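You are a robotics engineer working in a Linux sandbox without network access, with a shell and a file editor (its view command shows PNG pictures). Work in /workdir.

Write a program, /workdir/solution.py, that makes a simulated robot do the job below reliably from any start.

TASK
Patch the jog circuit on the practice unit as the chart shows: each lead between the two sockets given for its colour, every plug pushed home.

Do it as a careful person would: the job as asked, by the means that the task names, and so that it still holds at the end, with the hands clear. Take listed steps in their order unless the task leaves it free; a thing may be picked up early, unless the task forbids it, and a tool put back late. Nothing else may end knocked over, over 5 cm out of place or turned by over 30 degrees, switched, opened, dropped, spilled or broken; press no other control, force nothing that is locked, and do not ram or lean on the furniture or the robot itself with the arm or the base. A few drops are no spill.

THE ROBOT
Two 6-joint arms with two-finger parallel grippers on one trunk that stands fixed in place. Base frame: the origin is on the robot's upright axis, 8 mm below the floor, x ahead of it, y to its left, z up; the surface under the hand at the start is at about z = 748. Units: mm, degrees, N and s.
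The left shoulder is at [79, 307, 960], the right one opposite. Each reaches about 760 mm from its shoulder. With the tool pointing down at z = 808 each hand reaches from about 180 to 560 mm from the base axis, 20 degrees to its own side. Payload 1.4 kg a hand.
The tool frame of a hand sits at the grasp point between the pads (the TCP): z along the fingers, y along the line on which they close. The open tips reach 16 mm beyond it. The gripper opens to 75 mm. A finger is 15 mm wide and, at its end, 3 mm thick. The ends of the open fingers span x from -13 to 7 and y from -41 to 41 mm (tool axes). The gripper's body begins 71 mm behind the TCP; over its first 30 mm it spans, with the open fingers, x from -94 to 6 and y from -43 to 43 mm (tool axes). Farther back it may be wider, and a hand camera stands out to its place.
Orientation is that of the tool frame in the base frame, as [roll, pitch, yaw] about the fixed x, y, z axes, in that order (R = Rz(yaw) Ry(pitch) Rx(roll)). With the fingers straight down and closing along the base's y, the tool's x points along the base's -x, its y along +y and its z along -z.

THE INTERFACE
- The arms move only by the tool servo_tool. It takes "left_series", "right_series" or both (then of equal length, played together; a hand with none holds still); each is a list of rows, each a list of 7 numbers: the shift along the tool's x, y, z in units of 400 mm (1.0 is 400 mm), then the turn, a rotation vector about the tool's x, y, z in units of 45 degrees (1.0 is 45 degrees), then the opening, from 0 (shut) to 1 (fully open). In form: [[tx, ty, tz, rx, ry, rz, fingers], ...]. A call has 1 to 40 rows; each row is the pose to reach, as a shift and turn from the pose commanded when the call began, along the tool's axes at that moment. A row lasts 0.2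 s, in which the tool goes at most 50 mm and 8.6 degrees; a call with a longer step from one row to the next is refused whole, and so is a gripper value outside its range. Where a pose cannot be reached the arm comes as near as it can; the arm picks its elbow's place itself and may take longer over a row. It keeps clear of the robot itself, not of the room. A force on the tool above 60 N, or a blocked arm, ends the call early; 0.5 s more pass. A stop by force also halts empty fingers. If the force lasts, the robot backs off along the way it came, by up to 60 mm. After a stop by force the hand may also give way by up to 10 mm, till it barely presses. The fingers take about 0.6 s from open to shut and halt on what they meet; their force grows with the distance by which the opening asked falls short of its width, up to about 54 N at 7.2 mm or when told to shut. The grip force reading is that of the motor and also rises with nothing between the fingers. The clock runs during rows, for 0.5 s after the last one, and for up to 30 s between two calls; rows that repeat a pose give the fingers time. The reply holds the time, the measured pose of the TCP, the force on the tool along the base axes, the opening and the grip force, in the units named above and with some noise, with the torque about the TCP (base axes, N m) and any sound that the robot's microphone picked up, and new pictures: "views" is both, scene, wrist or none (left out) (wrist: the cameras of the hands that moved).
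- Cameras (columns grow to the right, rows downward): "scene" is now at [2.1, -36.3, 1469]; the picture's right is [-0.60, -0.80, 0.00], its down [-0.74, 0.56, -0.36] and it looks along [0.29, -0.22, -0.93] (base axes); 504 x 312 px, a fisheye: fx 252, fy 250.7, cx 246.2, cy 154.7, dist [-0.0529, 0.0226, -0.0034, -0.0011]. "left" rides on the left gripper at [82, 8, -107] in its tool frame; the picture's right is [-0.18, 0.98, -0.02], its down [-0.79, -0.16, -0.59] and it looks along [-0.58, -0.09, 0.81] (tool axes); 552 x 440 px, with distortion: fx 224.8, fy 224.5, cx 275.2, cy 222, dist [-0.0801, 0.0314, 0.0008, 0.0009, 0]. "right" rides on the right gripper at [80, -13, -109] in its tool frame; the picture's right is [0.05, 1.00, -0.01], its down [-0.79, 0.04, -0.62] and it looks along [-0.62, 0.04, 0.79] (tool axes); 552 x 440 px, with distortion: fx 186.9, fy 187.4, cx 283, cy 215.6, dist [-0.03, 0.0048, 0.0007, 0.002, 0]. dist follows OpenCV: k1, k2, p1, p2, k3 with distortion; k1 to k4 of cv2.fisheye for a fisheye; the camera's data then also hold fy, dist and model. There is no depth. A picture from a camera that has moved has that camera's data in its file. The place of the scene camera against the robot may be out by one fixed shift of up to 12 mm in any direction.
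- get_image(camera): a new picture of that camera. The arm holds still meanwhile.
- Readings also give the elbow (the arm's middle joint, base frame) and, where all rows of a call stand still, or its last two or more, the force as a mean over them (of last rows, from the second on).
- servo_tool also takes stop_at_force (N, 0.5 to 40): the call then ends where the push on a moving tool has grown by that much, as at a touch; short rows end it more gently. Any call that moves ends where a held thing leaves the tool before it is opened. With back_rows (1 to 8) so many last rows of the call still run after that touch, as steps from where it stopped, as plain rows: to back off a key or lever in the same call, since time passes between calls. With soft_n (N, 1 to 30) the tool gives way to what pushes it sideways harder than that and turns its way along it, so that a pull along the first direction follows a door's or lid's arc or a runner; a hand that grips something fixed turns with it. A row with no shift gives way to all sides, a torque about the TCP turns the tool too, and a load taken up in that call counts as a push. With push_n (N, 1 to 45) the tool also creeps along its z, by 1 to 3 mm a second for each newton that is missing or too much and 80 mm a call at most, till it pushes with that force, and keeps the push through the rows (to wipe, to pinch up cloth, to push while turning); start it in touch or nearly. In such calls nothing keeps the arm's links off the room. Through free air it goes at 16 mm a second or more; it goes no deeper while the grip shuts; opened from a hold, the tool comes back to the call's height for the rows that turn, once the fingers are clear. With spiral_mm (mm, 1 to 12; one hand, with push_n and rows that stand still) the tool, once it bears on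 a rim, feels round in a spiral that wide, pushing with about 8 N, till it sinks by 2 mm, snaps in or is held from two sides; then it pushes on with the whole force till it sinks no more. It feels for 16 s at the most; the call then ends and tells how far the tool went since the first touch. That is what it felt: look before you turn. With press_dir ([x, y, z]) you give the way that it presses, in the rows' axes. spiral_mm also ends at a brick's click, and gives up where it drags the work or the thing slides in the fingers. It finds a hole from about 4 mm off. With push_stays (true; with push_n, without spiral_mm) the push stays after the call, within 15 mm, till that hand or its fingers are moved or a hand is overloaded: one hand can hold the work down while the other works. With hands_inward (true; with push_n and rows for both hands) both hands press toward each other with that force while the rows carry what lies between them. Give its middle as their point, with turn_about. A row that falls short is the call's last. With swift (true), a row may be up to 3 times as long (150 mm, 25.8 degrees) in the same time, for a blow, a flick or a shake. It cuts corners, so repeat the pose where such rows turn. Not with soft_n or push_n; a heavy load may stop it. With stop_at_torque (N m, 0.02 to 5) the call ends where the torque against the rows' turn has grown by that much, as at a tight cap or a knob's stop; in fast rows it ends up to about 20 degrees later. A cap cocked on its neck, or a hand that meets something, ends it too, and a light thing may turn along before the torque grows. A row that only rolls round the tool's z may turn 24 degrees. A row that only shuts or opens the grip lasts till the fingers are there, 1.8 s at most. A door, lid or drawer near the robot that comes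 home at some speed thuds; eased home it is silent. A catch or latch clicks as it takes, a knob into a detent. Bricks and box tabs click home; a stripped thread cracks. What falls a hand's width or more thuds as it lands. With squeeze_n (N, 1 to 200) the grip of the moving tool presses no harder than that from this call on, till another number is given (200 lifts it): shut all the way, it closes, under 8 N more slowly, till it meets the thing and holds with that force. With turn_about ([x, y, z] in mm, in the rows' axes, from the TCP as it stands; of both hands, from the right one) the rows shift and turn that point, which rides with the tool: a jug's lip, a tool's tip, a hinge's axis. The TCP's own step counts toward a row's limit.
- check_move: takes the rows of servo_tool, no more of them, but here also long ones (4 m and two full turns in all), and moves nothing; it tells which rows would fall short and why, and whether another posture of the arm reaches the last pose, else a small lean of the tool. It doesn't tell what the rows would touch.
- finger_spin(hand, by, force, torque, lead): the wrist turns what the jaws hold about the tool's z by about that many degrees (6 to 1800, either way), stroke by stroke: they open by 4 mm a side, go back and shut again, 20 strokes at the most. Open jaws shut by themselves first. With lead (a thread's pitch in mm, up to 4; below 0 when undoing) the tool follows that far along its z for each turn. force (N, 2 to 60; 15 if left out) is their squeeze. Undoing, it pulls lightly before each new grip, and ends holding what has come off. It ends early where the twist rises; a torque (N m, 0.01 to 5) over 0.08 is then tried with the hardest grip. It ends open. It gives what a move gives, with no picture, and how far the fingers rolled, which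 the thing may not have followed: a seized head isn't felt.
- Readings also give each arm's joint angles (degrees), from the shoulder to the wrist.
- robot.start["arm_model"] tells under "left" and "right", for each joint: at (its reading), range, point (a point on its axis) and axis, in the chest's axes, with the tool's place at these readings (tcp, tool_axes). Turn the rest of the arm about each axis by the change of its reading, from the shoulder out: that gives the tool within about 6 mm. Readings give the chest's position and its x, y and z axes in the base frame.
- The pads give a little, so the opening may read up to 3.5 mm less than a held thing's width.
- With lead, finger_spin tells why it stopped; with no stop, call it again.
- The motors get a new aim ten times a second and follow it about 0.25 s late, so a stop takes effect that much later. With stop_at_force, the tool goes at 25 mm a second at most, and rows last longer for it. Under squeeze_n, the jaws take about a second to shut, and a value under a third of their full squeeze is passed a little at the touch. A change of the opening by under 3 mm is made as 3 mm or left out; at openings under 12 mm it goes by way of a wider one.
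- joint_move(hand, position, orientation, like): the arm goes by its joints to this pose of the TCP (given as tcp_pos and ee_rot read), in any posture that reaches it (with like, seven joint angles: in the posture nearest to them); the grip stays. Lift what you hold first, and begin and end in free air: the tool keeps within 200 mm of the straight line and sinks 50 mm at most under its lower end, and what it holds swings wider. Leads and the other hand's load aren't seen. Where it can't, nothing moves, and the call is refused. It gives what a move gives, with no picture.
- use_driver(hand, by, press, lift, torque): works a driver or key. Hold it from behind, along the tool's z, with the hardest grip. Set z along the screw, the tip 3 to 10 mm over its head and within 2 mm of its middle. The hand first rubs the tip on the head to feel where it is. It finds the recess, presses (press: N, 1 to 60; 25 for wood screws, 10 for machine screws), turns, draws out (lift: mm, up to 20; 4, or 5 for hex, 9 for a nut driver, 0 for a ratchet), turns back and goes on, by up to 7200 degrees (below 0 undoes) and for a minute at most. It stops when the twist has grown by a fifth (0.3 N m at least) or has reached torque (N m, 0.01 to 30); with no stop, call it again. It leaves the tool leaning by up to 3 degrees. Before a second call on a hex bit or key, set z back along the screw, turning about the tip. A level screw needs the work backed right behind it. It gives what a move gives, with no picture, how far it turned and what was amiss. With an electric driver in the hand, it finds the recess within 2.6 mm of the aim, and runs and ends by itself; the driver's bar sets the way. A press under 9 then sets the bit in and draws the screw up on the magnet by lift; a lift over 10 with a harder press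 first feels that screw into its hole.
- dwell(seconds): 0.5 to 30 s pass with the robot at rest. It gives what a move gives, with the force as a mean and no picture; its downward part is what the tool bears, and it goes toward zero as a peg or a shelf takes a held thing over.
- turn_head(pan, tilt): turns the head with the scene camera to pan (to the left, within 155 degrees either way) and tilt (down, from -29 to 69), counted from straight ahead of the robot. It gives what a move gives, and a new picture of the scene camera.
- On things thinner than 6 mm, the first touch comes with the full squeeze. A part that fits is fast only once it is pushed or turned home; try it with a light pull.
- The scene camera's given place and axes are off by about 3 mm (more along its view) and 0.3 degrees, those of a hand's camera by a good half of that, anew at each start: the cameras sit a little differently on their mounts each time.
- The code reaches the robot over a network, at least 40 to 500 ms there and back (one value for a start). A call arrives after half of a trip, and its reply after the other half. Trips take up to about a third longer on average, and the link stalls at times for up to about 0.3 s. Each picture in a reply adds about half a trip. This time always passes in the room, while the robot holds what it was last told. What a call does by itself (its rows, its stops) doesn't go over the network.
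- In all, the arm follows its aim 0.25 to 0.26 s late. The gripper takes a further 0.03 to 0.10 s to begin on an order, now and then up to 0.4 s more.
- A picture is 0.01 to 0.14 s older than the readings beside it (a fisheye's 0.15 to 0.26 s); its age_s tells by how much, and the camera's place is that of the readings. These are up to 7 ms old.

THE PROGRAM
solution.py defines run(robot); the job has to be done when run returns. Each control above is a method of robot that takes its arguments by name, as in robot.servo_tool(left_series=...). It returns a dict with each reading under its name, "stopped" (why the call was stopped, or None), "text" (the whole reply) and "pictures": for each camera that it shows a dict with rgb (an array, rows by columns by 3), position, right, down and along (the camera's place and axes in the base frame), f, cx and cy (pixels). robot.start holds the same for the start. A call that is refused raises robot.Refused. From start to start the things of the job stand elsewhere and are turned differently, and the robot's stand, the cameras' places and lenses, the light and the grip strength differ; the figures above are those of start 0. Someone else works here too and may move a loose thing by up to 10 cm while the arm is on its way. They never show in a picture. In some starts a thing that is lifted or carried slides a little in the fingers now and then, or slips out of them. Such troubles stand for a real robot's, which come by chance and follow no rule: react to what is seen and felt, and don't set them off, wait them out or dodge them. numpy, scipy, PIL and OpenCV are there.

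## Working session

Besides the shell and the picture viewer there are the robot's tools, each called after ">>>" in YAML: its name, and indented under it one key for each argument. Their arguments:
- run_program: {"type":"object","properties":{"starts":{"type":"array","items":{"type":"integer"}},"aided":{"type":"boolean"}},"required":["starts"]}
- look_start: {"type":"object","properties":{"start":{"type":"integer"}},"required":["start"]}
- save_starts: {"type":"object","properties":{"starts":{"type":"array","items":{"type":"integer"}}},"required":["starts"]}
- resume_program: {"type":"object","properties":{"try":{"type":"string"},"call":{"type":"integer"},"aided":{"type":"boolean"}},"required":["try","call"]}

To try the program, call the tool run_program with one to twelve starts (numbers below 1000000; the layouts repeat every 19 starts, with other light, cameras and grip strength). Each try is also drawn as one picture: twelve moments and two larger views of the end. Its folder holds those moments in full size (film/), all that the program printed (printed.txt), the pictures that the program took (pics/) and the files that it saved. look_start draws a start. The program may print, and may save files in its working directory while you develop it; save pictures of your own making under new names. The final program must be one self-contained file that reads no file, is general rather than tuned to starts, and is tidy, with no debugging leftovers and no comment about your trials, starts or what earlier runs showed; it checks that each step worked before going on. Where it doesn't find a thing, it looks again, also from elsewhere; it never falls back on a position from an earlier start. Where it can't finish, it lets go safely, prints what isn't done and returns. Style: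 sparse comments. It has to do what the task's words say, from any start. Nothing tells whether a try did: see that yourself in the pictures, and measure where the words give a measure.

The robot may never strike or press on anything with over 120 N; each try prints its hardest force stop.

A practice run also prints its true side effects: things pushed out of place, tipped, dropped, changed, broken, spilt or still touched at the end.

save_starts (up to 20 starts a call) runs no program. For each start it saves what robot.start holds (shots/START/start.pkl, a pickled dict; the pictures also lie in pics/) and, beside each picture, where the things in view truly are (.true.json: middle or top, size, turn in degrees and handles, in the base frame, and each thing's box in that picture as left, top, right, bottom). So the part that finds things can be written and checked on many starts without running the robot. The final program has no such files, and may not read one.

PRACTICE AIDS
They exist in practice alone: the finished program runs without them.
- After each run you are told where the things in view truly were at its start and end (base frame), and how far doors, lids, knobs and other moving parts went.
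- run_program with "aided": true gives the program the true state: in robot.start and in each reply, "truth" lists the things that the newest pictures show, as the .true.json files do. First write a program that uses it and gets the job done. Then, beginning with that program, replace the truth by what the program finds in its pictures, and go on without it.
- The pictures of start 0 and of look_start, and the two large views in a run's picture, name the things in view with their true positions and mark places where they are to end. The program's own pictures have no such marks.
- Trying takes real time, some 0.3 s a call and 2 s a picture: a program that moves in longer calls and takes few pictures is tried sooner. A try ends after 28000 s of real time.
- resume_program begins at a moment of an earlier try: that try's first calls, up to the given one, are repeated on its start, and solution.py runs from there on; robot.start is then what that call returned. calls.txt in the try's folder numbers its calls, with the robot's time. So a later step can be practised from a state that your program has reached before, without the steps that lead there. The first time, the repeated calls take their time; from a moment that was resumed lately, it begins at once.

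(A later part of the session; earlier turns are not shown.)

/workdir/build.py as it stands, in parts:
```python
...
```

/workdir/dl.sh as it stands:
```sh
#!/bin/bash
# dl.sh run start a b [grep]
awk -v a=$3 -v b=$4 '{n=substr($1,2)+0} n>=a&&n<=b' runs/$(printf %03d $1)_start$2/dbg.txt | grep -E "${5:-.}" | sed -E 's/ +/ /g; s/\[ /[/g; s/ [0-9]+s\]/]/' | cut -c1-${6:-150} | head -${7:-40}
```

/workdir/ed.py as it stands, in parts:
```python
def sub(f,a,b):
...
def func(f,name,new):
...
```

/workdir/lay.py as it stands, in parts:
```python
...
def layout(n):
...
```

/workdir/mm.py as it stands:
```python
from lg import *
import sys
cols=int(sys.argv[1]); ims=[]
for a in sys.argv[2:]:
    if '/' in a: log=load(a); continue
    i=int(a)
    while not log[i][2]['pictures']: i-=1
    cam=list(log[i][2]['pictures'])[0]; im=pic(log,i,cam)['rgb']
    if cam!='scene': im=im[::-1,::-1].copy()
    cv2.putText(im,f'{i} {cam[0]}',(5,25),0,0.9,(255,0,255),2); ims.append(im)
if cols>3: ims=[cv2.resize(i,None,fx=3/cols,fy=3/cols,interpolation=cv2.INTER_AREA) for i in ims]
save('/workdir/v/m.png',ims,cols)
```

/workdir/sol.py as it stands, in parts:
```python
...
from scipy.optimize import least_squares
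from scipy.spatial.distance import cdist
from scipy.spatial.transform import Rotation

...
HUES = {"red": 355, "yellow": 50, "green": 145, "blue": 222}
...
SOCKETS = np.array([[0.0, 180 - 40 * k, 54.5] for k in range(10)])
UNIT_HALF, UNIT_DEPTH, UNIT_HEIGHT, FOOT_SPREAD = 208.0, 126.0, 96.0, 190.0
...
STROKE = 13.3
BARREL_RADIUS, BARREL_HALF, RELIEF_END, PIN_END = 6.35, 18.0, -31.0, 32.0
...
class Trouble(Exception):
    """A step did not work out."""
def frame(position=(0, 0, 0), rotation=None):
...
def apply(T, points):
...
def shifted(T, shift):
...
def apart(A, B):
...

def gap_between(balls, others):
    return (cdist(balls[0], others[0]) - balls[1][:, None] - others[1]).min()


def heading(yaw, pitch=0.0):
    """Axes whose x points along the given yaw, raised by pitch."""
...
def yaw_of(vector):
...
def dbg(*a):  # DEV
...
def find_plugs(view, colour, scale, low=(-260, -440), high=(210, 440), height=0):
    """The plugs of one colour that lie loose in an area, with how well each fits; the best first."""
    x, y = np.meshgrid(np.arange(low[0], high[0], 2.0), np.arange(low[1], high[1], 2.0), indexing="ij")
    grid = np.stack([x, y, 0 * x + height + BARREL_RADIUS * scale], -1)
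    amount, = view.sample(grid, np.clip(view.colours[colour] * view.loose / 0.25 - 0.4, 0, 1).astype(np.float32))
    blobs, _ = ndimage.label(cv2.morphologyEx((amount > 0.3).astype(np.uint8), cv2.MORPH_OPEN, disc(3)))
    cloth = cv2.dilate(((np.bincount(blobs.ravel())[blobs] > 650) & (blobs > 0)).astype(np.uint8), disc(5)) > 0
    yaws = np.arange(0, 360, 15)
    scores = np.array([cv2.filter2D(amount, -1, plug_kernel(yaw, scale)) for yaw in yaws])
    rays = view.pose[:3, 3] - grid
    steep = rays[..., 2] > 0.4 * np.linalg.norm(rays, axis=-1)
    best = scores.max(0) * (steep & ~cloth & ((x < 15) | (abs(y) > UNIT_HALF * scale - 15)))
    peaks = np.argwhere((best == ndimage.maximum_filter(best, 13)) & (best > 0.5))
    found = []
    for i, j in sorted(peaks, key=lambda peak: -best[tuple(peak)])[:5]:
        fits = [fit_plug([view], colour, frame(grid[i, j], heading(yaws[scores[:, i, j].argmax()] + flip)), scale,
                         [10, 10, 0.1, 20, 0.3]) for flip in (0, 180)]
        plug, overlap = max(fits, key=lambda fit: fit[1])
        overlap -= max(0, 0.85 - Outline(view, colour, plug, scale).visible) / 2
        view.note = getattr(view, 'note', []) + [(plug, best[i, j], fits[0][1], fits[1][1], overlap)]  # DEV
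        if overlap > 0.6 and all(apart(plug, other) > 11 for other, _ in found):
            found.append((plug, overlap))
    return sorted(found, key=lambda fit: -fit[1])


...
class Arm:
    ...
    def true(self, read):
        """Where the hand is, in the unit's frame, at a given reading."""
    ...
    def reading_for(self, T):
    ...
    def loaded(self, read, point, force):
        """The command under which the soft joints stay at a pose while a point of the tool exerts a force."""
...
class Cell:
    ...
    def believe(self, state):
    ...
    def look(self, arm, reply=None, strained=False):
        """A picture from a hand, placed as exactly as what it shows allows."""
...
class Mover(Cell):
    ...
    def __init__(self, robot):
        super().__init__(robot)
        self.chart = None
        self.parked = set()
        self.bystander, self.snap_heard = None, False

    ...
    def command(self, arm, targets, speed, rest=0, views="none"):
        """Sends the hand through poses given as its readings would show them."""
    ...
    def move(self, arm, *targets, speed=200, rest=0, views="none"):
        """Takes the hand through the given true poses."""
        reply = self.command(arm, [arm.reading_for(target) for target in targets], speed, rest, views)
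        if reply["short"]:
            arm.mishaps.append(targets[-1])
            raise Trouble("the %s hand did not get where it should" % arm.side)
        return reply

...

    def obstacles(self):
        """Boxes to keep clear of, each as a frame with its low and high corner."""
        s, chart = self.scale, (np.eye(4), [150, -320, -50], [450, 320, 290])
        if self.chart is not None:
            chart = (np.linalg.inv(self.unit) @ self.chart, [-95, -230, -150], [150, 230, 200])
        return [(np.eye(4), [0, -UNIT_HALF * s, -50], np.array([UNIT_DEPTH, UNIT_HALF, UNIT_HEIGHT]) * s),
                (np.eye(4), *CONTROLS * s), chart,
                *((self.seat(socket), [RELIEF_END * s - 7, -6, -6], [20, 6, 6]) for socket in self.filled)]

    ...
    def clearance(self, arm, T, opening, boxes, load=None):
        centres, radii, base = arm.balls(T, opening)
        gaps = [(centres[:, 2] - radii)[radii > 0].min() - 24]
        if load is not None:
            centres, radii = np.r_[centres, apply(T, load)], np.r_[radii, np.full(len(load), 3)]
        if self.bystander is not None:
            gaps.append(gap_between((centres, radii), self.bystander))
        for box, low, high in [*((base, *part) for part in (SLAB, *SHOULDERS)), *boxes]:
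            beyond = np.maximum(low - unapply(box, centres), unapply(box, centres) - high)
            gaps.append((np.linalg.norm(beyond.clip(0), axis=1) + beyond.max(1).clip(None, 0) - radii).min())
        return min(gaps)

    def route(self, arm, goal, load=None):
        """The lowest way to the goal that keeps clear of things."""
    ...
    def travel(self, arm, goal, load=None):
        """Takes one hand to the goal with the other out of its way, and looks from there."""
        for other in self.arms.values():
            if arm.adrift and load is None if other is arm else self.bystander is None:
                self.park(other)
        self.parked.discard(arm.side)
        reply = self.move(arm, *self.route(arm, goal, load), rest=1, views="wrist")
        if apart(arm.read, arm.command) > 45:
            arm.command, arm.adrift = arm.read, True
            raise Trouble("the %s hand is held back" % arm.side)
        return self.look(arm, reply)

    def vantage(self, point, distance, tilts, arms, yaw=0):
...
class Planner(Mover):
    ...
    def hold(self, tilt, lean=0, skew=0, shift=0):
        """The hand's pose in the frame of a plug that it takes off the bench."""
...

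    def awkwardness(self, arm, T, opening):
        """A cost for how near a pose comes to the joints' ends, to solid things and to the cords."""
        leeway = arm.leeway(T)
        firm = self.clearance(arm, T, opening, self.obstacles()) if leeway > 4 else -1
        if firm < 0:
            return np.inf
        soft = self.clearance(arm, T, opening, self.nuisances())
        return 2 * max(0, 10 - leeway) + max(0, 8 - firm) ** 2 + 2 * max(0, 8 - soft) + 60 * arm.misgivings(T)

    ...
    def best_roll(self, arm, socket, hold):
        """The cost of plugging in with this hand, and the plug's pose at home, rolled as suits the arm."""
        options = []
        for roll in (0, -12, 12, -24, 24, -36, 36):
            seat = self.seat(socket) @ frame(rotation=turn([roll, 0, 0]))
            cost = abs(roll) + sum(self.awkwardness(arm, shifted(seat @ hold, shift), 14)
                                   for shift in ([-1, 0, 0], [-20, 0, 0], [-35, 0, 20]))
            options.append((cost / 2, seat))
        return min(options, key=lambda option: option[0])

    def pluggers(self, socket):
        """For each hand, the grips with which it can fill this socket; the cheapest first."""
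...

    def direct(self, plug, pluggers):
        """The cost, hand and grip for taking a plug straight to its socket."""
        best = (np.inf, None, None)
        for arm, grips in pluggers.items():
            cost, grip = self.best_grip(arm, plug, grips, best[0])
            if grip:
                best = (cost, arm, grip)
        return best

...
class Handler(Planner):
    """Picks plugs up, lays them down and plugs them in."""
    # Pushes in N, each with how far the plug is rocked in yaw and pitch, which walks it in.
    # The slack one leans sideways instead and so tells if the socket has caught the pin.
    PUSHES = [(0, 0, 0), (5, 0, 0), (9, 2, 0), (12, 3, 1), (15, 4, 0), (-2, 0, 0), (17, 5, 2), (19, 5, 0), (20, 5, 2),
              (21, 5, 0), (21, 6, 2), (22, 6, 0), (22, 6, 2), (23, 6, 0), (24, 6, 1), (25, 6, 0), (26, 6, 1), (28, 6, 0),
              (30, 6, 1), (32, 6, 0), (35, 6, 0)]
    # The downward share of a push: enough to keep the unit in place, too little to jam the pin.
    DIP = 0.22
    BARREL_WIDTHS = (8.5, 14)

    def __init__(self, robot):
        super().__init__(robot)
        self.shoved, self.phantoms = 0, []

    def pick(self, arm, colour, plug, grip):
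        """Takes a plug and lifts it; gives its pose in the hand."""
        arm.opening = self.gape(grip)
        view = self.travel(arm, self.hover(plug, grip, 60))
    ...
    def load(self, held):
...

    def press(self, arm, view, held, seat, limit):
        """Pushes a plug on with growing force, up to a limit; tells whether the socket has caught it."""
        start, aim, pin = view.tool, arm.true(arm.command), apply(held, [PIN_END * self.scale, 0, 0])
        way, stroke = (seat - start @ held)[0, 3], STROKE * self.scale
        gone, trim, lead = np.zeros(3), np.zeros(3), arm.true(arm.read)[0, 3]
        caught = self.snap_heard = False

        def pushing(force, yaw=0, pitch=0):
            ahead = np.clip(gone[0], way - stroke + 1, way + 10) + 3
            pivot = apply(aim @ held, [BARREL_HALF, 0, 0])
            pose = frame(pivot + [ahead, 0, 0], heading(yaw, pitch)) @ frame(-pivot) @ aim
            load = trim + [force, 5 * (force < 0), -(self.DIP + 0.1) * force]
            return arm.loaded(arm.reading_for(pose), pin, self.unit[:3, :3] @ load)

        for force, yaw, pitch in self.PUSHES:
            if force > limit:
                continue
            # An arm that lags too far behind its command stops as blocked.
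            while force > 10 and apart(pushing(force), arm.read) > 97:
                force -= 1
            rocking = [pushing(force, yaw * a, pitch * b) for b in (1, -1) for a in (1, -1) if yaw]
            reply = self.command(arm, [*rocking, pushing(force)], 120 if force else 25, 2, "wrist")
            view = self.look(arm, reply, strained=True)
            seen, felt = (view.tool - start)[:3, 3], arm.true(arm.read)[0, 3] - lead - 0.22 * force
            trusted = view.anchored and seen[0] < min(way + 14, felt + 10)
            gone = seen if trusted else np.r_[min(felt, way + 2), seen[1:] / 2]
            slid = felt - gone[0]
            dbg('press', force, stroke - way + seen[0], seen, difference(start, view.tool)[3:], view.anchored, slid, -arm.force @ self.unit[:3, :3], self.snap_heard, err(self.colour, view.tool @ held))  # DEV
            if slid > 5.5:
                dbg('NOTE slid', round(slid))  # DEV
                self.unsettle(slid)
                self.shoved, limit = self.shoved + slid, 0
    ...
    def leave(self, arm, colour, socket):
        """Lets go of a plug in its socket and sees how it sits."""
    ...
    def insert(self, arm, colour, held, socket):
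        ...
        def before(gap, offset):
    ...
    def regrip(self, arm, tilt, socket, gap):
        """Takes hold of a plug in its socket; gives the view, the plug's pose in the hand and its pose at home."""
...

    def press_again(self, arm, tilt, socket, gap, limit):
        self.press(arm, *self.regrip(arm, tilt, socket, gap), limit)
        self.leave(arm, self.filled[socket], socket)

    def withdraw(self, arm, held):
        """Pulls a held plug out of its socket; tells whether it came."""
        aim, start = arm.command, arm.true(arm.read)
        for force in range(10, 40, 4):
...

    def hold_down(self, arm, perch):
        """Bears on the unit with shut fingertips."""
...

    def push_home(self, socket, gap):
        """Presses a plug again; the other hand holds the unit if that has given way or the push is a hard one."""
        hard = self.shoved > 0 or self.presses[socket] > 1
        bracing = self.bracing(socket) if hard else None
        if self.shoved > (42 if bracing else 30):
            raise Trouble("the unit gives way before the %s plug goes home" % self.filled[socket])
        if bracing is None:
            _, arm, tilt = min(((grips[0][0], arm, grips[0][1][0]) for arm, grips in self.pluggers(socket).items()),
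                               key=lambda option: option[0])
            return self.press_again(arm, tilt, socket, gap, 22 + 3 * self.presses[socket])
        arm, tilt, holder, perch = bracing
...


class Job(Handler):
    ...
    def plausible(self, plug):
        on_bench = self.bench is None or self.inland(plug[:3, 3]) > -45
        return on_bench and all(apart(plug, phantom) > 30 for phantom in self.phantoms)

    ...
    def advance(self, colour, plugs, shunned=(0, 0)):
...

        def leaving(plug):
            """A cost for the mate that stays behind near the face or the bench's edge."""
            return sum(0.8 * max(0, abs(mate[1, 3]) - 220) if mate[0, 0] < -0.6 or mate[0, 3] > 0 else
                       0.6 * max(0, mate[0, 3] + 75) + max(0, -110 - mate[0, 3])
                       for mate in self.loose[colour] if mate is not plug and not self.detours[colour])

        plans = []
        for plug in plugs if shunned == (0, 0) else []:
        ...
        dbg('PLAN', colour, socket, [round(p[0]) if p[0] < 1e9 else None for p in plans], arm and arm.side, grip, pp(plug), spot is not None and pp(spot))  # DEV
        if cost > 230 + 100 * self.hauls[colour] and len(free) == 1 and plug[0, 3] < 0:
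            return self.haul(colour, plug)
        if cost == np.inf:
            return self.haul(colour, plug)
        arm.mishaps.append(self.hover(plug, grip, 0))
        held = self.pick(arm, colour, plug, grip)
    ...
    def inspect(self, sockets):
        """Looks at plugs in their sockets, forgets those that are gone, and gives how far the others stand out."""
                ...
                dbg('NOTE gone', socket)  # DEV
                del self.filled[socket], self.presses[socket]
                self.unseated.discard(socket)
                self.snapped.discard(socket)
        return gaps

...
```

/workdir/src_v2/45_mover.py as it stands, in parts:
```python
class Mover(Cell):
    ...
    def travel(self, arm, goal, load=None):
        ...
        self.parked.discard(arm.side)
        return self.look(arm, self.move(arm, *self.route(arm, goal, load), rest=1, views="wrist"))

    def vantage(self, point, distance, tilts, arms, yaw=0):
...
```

View /workdir/v/m.png

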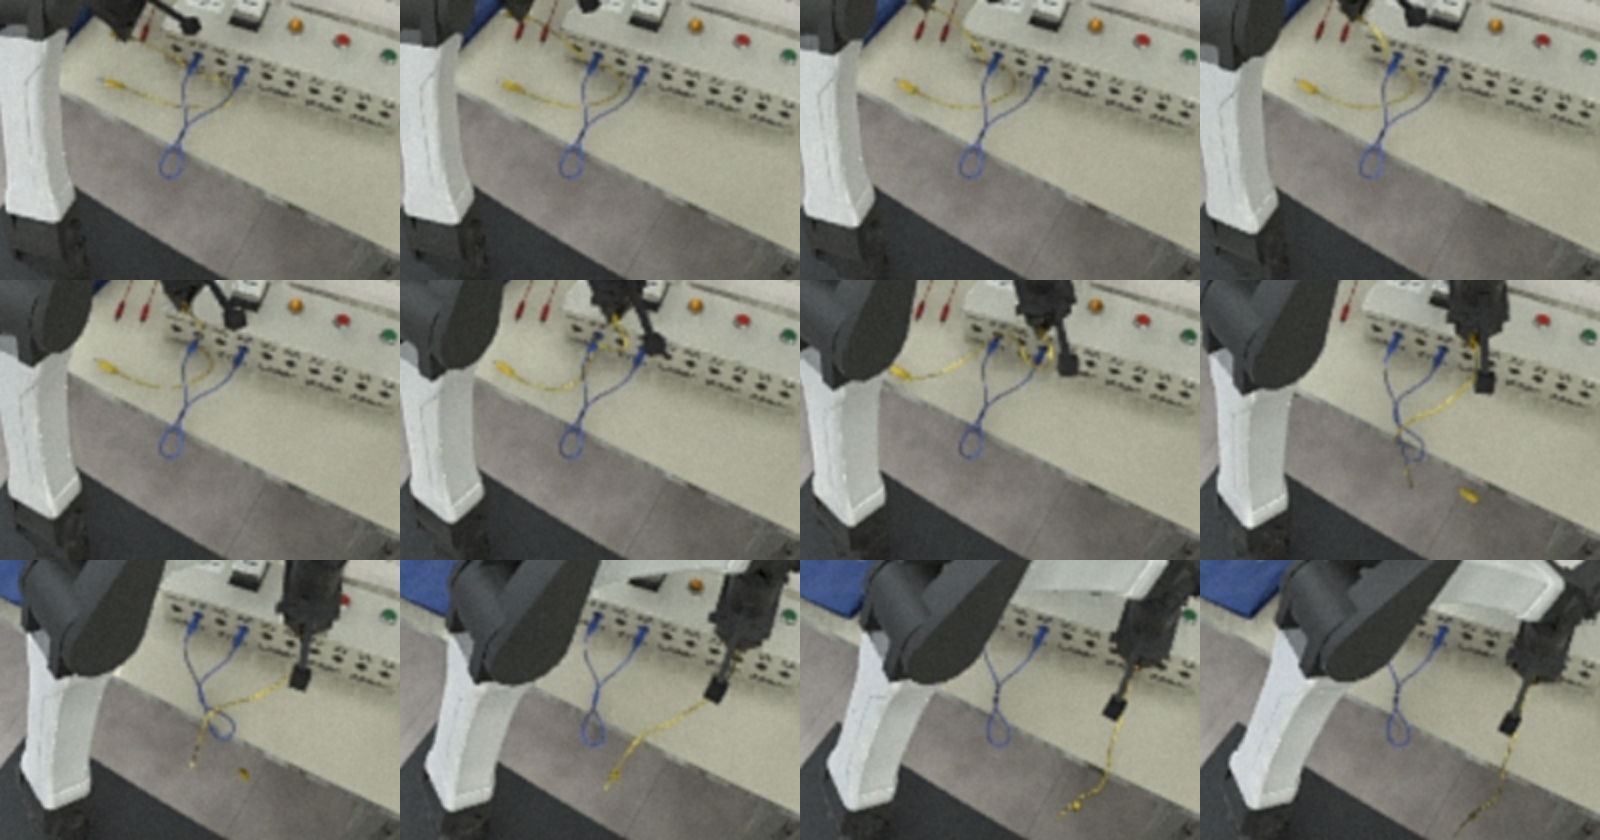

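```bash
cd /workdir; python3 - <<'E'
from ed import *
sub('45','''        reply = self.move(arm, *self.route(arm, goal, load), rest=1, views="wrist")
        if apart(arm.read, arm.command) > 45:
            arm.command, arm.adrift = arm.read, True
            raise Trouble("the %s hand is held back" % arm.side)
        return self.look(arm, reply)
''','''        return self.look(arm, self.move(arm, *self.route(arm, goal, load), rest=1, views="wrist"))
''')
sub('45','''        if reply["short"]:
            arm.mishaps.append(targets[-1])
''','''        held_back = rest and apart(arm.read, arm.command) > 45
        if held_back:
            self.command(arm, [arm.read], 120)
        if reply["short"] or held_back:
            arm.adrift = True
            arm.mishaps.append(targets[-1])
''')
func('55','rake','')
func('55','withdraw','''
    def withdraw(self, arm, tilt, socket, gap):
        """Rocks a plug out of its socket again; gives its pose in the hand."""
        _, held, seat = self.regrip(arm, tilt, socket, gap)
        aim, start = arm.true(arm.command), arm.true(arm.read)
        self.unseated.add(socket)
        self.snapped.discard(socket)
        for force, yaw, pitch in self.PUSHES:
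            if 0 < force < 25:
                self.command(arm, self.rocking(arm, aim, held, np.array([-1, 0, 0.1]) * force, yaw, pitch), 120, 2)
                if (start - arm.true(arm.read))[0, 3] > STROKE + 5 + self.GIVE * force:
                    dbg('NOTE pulled', force)  # DEV
                    self.forget(socket)
                    arm.origin = frame([-80, seat[1, 3], BARREL_RADIUS + 3]) @ np.linalg.inv(held)
                    return held
        raise Trouble("a %s plug doesn't come out again" % self.filled[socket])

    def forget(self, socket):
        del self.filled[socket], self.presses[socket]
        self.unseated.discard(socket)
        self.snapped.discard(socket)
''')
sub('55','''    def press(self, arm, view, held, seat, limit):''','''    def rocking(self, arm, aim, held, force, yaw=0, pitch=0):
        """Commands that rock a held plug about its socket's mouth while its pin exerts a force."""
        pivot, pin = apply(aim @ held, [BARREL_HALF, 0, 0]), apply(held, [PIN_END * self.scale, 0, 0])
        turns = [heading(yaw * a, pitch * b) for b in (1, -1) for a in (1, -1) if yaw] + [np.eye(3)]
        return [arm.loaded(arm.reading_for(frame(pivot, R) @ frame(-pivot) @ aim), pin, self.unit[:3, :3] @ force)
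                for R in turns]

    def press(self, arm, view, held, seat, limit):''')
sub('55','''        start, aim, pin = view.tool, arm.true(arm.command), apply(held, [PIN_END * self.scale, 0, 0])
''','''        start, aim = view.tool, arm.true(arm.command)
''')
sub('55','''            pivot = apply(aim @ held, [BARREL_HALF, 0, 0])
            pose = frame(pivot + [ahead, 0, 0], heading(yaw, pitch)) @ frame(-pivot) @ aim
''','')
sub('55','''            return arm.loaded(arm.reading_for(pose), pin, self.unit[:3, :3] @ load)
''','''            return self.rocking(arm, shifted(aim, [ahead, 0, 0]), held, load, yaw, pitch)
''')
sub('55','apart(pushing(force), arm.read) > 97','apart(*pushing(force), arm.read) > 97')
sub('55','''            rocking = [pushing(force, yaw * a, pitch * b) for b in (1, -1) for a in (1, -1) if yaw]
            reply = self.command(arm, [*rocking, pushing(force)], 120''','''            reply = self.command(arm, pushing(force, yaw, pitch), 120''')
sub('55','lead - 0.22 * force','lead - self.GIVE * force')
sub('55','''    BARREL_WIDTHS = (8.5, 14)
''','''    # How many mm the readings run ahead of the hand for each N that it exerts.
    GIVE = 0.22
    BARREL_WIDTHS = (8.5, 14)
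''')
func('55','hold_down','')
func('55','press_again','')
func('55','push_home','''
    def push_home(self, socket, gap):
        """Takes a new grip on a plug that stands out of its socket and presses it harder than before."""
        colour = self.filled[socket]
        if self.shoved > 36:
            raise Trouble("the unit gives way before the %s plug goes home" % colour)
        arm, tilt = self.plugger(socket)
        self.press(arm, *self.regrip(arm, tilt, socket, gap), 22 + 3 * self.presses[socket])
        self.leave(arm, colour, socket)
''')
func('50','perches','')
func('50','bracing','''
    def hoisted(self, arm, tilt, y, height):
        """The cost and the hand's pose for letting a lead hang down in front of the face."""
        poses = [(0.2 * abs(yaw) + 0.2 * abs(pitch - 45),
                  frame([-55, y, height * self.scale], heading(yaw, pitch)) @ frame([55, 0, 0]) @ self.hold(tilt))
                 for yaw in (0, -25, 25, -50, 50) for pitch in (45, 30, 15)]
        return min(((cost + self.awkwardness(arm, T, 14), T) for cost, T in poses), key=lambda option: option[0])

    def relaying(self, socket, sockets):
        """The hand, its tilt, the poses, the place for the far plug and the next socket for laying a lead anew."""
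        ys = SOCKETS[:, 1] * self.scale
        loops = [[ys[k] for k in self.filled if self.filled[k] == colour and k != socket] for colour in HUES]
        best = (np.inf, None)
        for arm, y in itertools.product(self.workers, range(-250, 251, 20)):
            lifts = [self.hoisted(arm, 31, ys[socket], 360), self.hoisted(arm, 31, y, 425)]
            crowding = sum(np.clip(min(y - min(loop), max(loop) - y) + 80, 0, 80) for loop in loops if loop)
            for target in sockets:
                cost = sum(cost for cost, _ in lifts) + 2 * crowding + 0.4 * abs(abs(y - ys[target]) - 300)
                if cost < best[0]:
                    cost += sum(self.best_roll(arm, k, self.hold(31))[0] for k in (socket, target))
                if cost < best[0]:
                    best = (cost, (arm, 31, [T for _, T in lifts], y, target))
        self.note = best[0]  # DEV
        if best[1] is None:
            raise Trouble("no hand can lift the %s lead" % self.filled[socket])
        return best[1]
''')
sub('50','''    def direct(self, plug, pluggers):''','''    def plugger(self, socket):
        """The hand and the tilt that suit a socket best."""
        arm, grips = min(self.pluggers(socket).items(), key=lambda option: option[1][0])
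        return arm, grips[0][1][0]

    def direct(self, plug, pluggers):''')
func('60','haul','''
    def haul(self, colour):
        """Lifts a lead by its first plug and lays it anew, when the second one isn't seen or can't be taken."""
        seated = [socket for socket in self.wiring[colour] if socket in self.filled]
        if not seated or self.hauls[colour] > 3:
            raise Trouble("no %s plug is to be had" % colour)
        self.hauls[colour] += 1
        for socket, gap in self.inspect(seated).items():
            arm, tilt, lifts, y, target = self.relaying(socket, self.wiring[colour])
            dbg('NOTE haul', y, target, round(self.note))  # DEV
            held = self.withdraw(arm, tilt, socket, gap)
            for lift in lifts:
                poses = self.route(arm, lift, self.load(held))
                for k in range(0, len(poses), 3):
                    self.move(arm, *poses[k:k + 3], speed=80, rest=1)
            self.loose[colour] = [frame([-55, y, 0])]
            self.insert(arm, colour, held, target)
''')
sub('60','''        if cost > 230 + 100 * self.hauls[colour] and len(free) == 1 and plug[0, 3] < 0:
            return self.haul(colour, plug)
        if cost == np.inf:
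            return self.haul(colour, plug)
''','''        if cost == np.inf or len(free) == 1 and cost > 330 + 100 * self.hauls[colour]:
            return self.haul(colour)
''')
sub('60','''                del self.filled[socket], self.presses[socket]
                self.unseated.discard(socket)
                self.snapped.discard(socket)
''','''                self.forget(socket)
''')
func('60','leaving','''
        def leaving(plug):
            """A cost for the mate that stays behind: the cord pushes it on, toward the bench's edge or the face."""
            return sum(0.8 * max(0, abs(mate[1, 3]) - 220) if mate[0, 0] < -0.6 or mate[0, 3] > 0 else
                       0.8 * np.clip((plug - mate)[0, 3], 0, 50) + 0.4 * max(0, mate[0, 3] + 60)
                       for mate in self.loose[colour] if mate is not plug and not self.detours[colour])
''')
sub('45','''        self.bystander, self.snap_heard = None, False''','''        self.snap_heard = False''')
sub('45','''        if self.bystander is not None:
            gaps.append(gap_between((centres, radii), self.bystander))
''','')
sub('45','if arm.adrift and load is None if other is arm else self.bystander is None:','if other is not arm or arm.adrift and load is None:')
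func('10','gap_between','')
sub('10','from scipy.spatial.distance import cdist\n','')
sub('25','((x < 15) | (abs(y) > UNIT_HALF * scale - 15))','((x < 5) | (abs(y) > UNIT_HALF * scale - 10))')
sub('60','''        return on_bench and all(''','''        on_bench &= plug[0, 3] + PIN_END * plug[0, 0] < 12 or abs(plug[1, 3]) > UNIT_HALF * self.scale - 10
        return on_bench and all(''')
E
python3 build.py lib; ./dl.sh 25 5 76 83 survey
cat > t29.py <<'E'
from lay import *
import time,sol
class Rob: pass
for n in (0,3,7,11,12,13,18,35):
    U,s,P,T=layout(n)
    rob=Rob(); rob.start=pickle.load(open(f'shots/{n}/start.pkl','rb')); j=Job(rob)
    j.believe(np.r_[U[:3,3],yaw_of(U[:3,0]),s,j.state[5:]])
    W=dict(red=[0,6],blue=[1,3],green=[2,9],yellow=[7,8]); j.chart=U@frame([280,0,90]); j.workers=list(j.arms.values()); out=[]; t=time.time()
    for c,k in (('blue',3),('yellow',7),('red',0),('green',9)):
        j.filled[k]=c
        try: a,_,L,y,k2=j.relaying(k,W[c]); out.append('%s%s y%d>%d c%d'%(c[0],a.side[0].upper(),y,k2,j.note))
        except Trouble: out.append(c[0]+'X')
        for k in W[c]: j.filled[k]=c
    print(n,round(time.time()-t),'; '.join(out))
E
python3 t29.py; timeout 500 python3 t11.py | cut -c1-260 | tail -4
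```

```text
[82] survey yellow [-3.4 -125.6 6.4 -6.1 0. ] 0.64 err [14 -25 -49 -6 0]
[82] survey yellow [11.9 -60.4 6.4 6.9 0.1] 0.62 err [29 42 -49 7 0]
0 16 bR y-170>1 c55; yR y230>8 c84; rR y250>6 c60; gR y-230>2 c63
3 15 bL y-170>1 c54; yL y230>8 c78; rL y250>6 c55; gL y-230>2 c68
7 15 bL y-170>1 c52; yL y210>8 c70; rL y250>6 c54; gL y-210>2 c60
11 16 bL y-170>1 c52; yL y210>8 c68; rL y250>6 c54; gL y-210>2 c54
12 14 bL y-150>1 c55; yL y230>8 c80; rL y230>6 c55; gL y-230>2 c69
13 17 bR y-150>1 c55; yR y230>8 c102; rL y230>6 c55; gR y-230>2 c64
18 16 bR y-170>1 c53; yR y210>7 c111; rR y250>6 c56; gX
35 14 bL y-170>1 c74; yL y210>8 c67; rX; gL y-210>2 c57
15 7 bR(31,0,14,0)>3; bR>1; yR>7; yR(31,-8,0,0)>8; rL(28,0,180,0)>-70,220,-120; rL>0; rL(28,0,180,0)>-70,240,-120; rL>6; gR(14,0,180,0)>-70,-180,75; gR>9; gR(28,0,180,0)>-70,-240,60; gR>2; 
17 7 bL>3; bL>1; yL>7; yL(26,0,0,0)>8; rL(14,0,180,0)>-70,180,-105; rL>0; rL(14,0,180,0)>-70,200,-105; rL>6; gR(14,0,180,0)>-70,-180,90; gR>9; gR(28,0,180,0)>-70,-220,90; gR>2; 
18 11 bR(31,-8,0,0)>3; bR(42,-26,0,0)>-70,-140,-60; bR>1; yR>7; yR(23,0,0,0)>8; rR(31,-16,-14,0)>0; rR(23,-8,0,0)>6; gR(23,-16,27,0)>9; gR(0,-26,22,0)>-95,0,105; gR(26,0,0,0)>2; 
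35 11 bL(14,0,0,0)>-95,-20,-90; yL(31,0,-27,0)>7; yL(31,16,-27,0)>8; bL>3; bL(26,0,0,0)>1; rL(0,0,180,0)>-95,0,0; rL(23,0,0,0)>0; rL(14,13,180,0)>-95,-200,0; rL>6; gL(26,16,0,0)>9; gL(23,8,-14,0)>2; 
```

```bash
cd /workdir; python3 - <<'E'
from ed import *
func('50','relaying','''
    def relaying(self, socket, sockets):
        """The hand, its tilt, its poses, the far plug's place and the next socket for laying a lead anew."""
        ys = SOCKETS[:, 1] * self.scale
        loops = [[ys[k] for k in self.filled if self.filled[k] == colour and k != socket] for colour in HUES]
        options = []
        for arm, tilt, target in itertools.product(self.workers, (31, 23), sockets):
            reach = self.TILTS[tilt] + sum(self.best_roll(arm, k, self.hold(tilt))[0] for k in (socket, target))
            for y in range(-250, 251, 20):
                crowding = sum(np.clip(min(y - min(loop), max(loop) - y) + 80, 0, 80) for loop in loops if loop)
                options.append((reach + 2 * crowding + 0.4 * abs(abs(y - ys[target]) - 300), arm, tilt, y, target))
        best = (np.inf, None)
        for cost, arm, tilt, y, target in sorted(options, key=lambda option: option[0]):
            if cost + 10 < best[0]:
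                costs, lifts = zip(self.hoisted(arm, tilt, ys[socket], 360), self.hoisted(arm, tilt, y, 425))
                best = min(best, (cost + sum(costs), (arm, tilt, lifts, y, target)), key=lambda option: option[0])
        self.note = best[0]  # DEV
        if best[1] is None:
            raise Trouble("no hand can lift the %s lead" % self.filled[socket])
        return best[1]
''')
E
python3 build.py lib; sed -i 's/for n in (0,3,7,11,12,13,18,35)/for n in (0,18,35)/' t29.py; python3 t29.py; python3 build.py 25/5 80 2
```

```text
0 2 bR y-170>1 c55; yR y230>8 c84; rR y250>6 c60; gR y-230>2 c63
18 1 bR y-170>1 c53; yR y210>8 c95; rR y250>6 c56; gX
35 1 bL y-170>1 c74; yL y210>8 c67; rX; gL y-210>2 c57
resume at 74
```

```bash
cd /workdir; python3 - <<'E'
from ed import *
sub('45','def obstacles(self):','def obstacles(self, exempt=None):')
sub('45','''[20, 6, 6]) for socket in self.filled)]''','''[20, 6, 6]) for socket in set(self.filled) - {exempt})]''')
sub('50','def awkwardness(self, arm, T, opening):','def awkwardness(self, arm, T, opening, exempt=None):')
sub('50','self.obstacles()) if leeway','self.obstacles(exempt)) if leeway')
sub('50','shifted(seat @ hold, shift), 14)','shifted(seat @ hold, shift), 14, socket)')
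E
python3 build.py lib; python3 t29.py; python3 build.py 25/5 80 2
```

```text
0 3 bR y-170>1 c6; yR y230>7 c22; rR y250>6 c11; gR y-230>2 c14
18 2 bR y-170>1 c4; yR y210>7 c13; rR y250>6 c7; gR y-210>2 c53
35 2 bL y-250>3 c13; yL y210>7 c7; rL y250>6 c55; gL y-210>2 c9
resume at 74
```

>>> resume_program:
  try: "025_start5"
  call: 74
  aided: true

```text
start 5: the program ran to its end; ended at 326 s after 66 calls; force stops 0; side effects: none; picture: runs/028_start5/film.png
truly, at the start (base frame, mm): red practice lead middle [607.0, 572.0, 751.0]; red practice plug middle [495.0, 499.0, 755.0], turned 112.0 degrees; red practice plug middle [476.0, 546.0, 755.0], turned 112.0 degrees; yellow practice lead middle [421.0, 362.0, 751.0]; yellow practice plug middle [377.0, 488.0, 755.0], turned 9.0 degrees; yellow practice plug middle [426.0, 496.0, 755.0], turned 9.0 degrees; green practice lead middle [653.0, -52.0, 751.0]; green practice plug middle [521.0, -35.0, 755.0], turned -86.0 degrees; green practice plug middle [524.0, -85.0, 755.0], turned -86.0 degrees; blue practice lead middle [351.0, 219.0, 749.0]; blue practice plug middle [399.0, 94.0, 755.0], turned 32.0 degrees; blue practice plug middle [441.0, 120.0, 755.0], turned 32.0 degrees; red coil middle [234.0, -411.0, 776.0], turned 150.0 degrees; practice start button middle [608.0, 78.0, 855.0], slid to -0.0 (shut 0.0, open 3.0)
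truly, at the end (base frame, mm): red practice lead middle [607.0, 572.0, 751.0]; red practice plug middle [476.0, 546.0, 755.0], turned 112.0 degrees; yellow practice lead middle [437.0, 252.0, 778.0]; yellow practice plug middle [360.0, 419.0, 758.0], turned -166.0 degrees; green practice lead middle [653.0, -52.0, 751.0]; blue practice lead middle [362.0, 305.0, 766.0]; blue practice plug middle [467.0, 362.0, 803.0], turned 101.0 degrees; red coil middle [234.0, -411.0, 776.0], turned 150.0 degrees
truly, parts that move: practice start button slides from 0 (shut) to 3 (open) mm: -0 at the start, -0 to -0 on the way, -0 at the end; practice stop button slides from 0 (shut) to 3 (open) mm: -0 at the start, -0 to -0 on the way, -0 at the end
[1, 3, 7] 1
All eight plugs are home.
```

```bash
cd /workdir; python3 sm.py 28 | cut -c1-250
```

```text
== 028_start5seat1.1 <9 NOTE haul 230 7 18> 
9 y7 L(31,'again') @-18,-101,0 <20 heard: pop']> <21 NOTE pulled 17> |e0,0,0 12:-0 |e0,0,-1 12:14* seat1.2 
56 y8 L(31,16,-27,0) @-98,211,145 <61 left hand out of reach, appr> <61 the left hand did not get where it should> <settle> 
```

```bash
cd /workdir; ./dl.sh 28 5 55 62 "survey|near|fit|REPLY|PLAN" 220; python3 mm.py 3 28/5 56 58 66
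```

```text
[56] survey yellow [-98.5 211.2 6.4 144.9 -0. ] 0.94 err [2 -2 -4 51 -21]
[56] PLAN yellow 8 [55, 66] left (31, 16, -27, 0) [-98.5 211.2 6.4 144.9 -0. ] False
[58] near [-106.5 216.5 6.4 147.1 -0.6] err [-6 3 -4 53 -21] [76.]
[59] fit [-103.9 218.2 6.4 154.4 -0.6] err [-4 4 -4 60 -21] 0.71 1.0
[61] REPLY ['left hand out of reach, approached as far as the arm can: row 1 (row 1: joint 6 at its end (1 is at the shoulder); short by 6.0 mm and 1.0 degrees)']Traceback (most recent call last):
  File "/workdir/mm.py", line 7, in <module>
    while not log[i][2]['pictures']: i-=1
              ~~~^^^
IndexError: list index out of range
```

View /workdir/v/m.png

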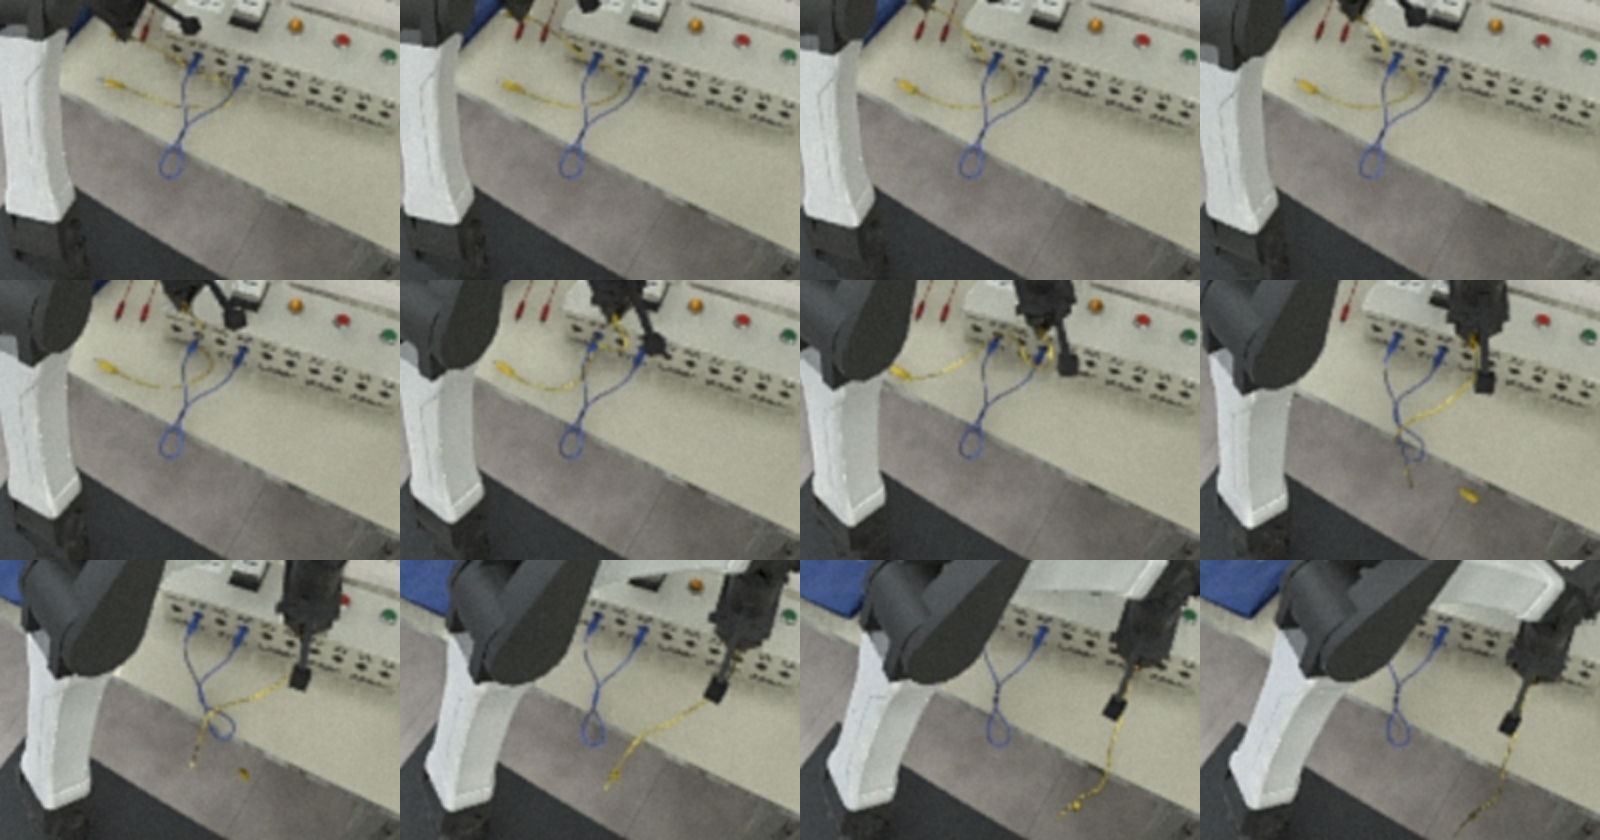

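```bash
cd /workdir && ls && wc -l src/* && ls tries 2>/dev/null | tail -20
```

```text
ba_poses.pkl
build.py
cal.pkl
cap.py
devtail.py
dl.sh
e1.py
e10.py
e2.py
e3.py
e4.py
e5.py
e6.py
e7.py
e8.py
e9.py
ed.py
faceT.npy
face_ba.py
lay.py
lettering.txt
lg.py
mm.py
mont.py
p1.py
p2.py
p3.py
p4.py
p5.py
pics
prof.py
q.sh
replay.py
rp.py
runs
shots
sl.py
sm.py
sol.py
solution.py
src
src_v1
src_v2
src_v3
start0
t1.py
t10.py
t11.py
t12.py
t13.py
t14.py
t15.py
t16.py
t17.py
t18.py
t19.py
t2.py
t20.py
t21.py
t22.py
t23.py
t24.py
t25.py
t26.py
t27.py
t28.py
t29.py
t3.py
t4.py
t5.py
t6.py
t7.py
t8.py
t9.py
u.py
v
views8.pkl
  177 src/10_base.py
   13 src/15_dev.py
  142 src/20_face.py
  142 src/25_plug.py
   31 src/27_chart.py
  133 src/30_arm.py
  133 src/40_cell.py
  198 src/45_mover.py
  149 src/50_plan.py
  278 src/55_hands.py
  245 src/60_job.py
 1641 total
```

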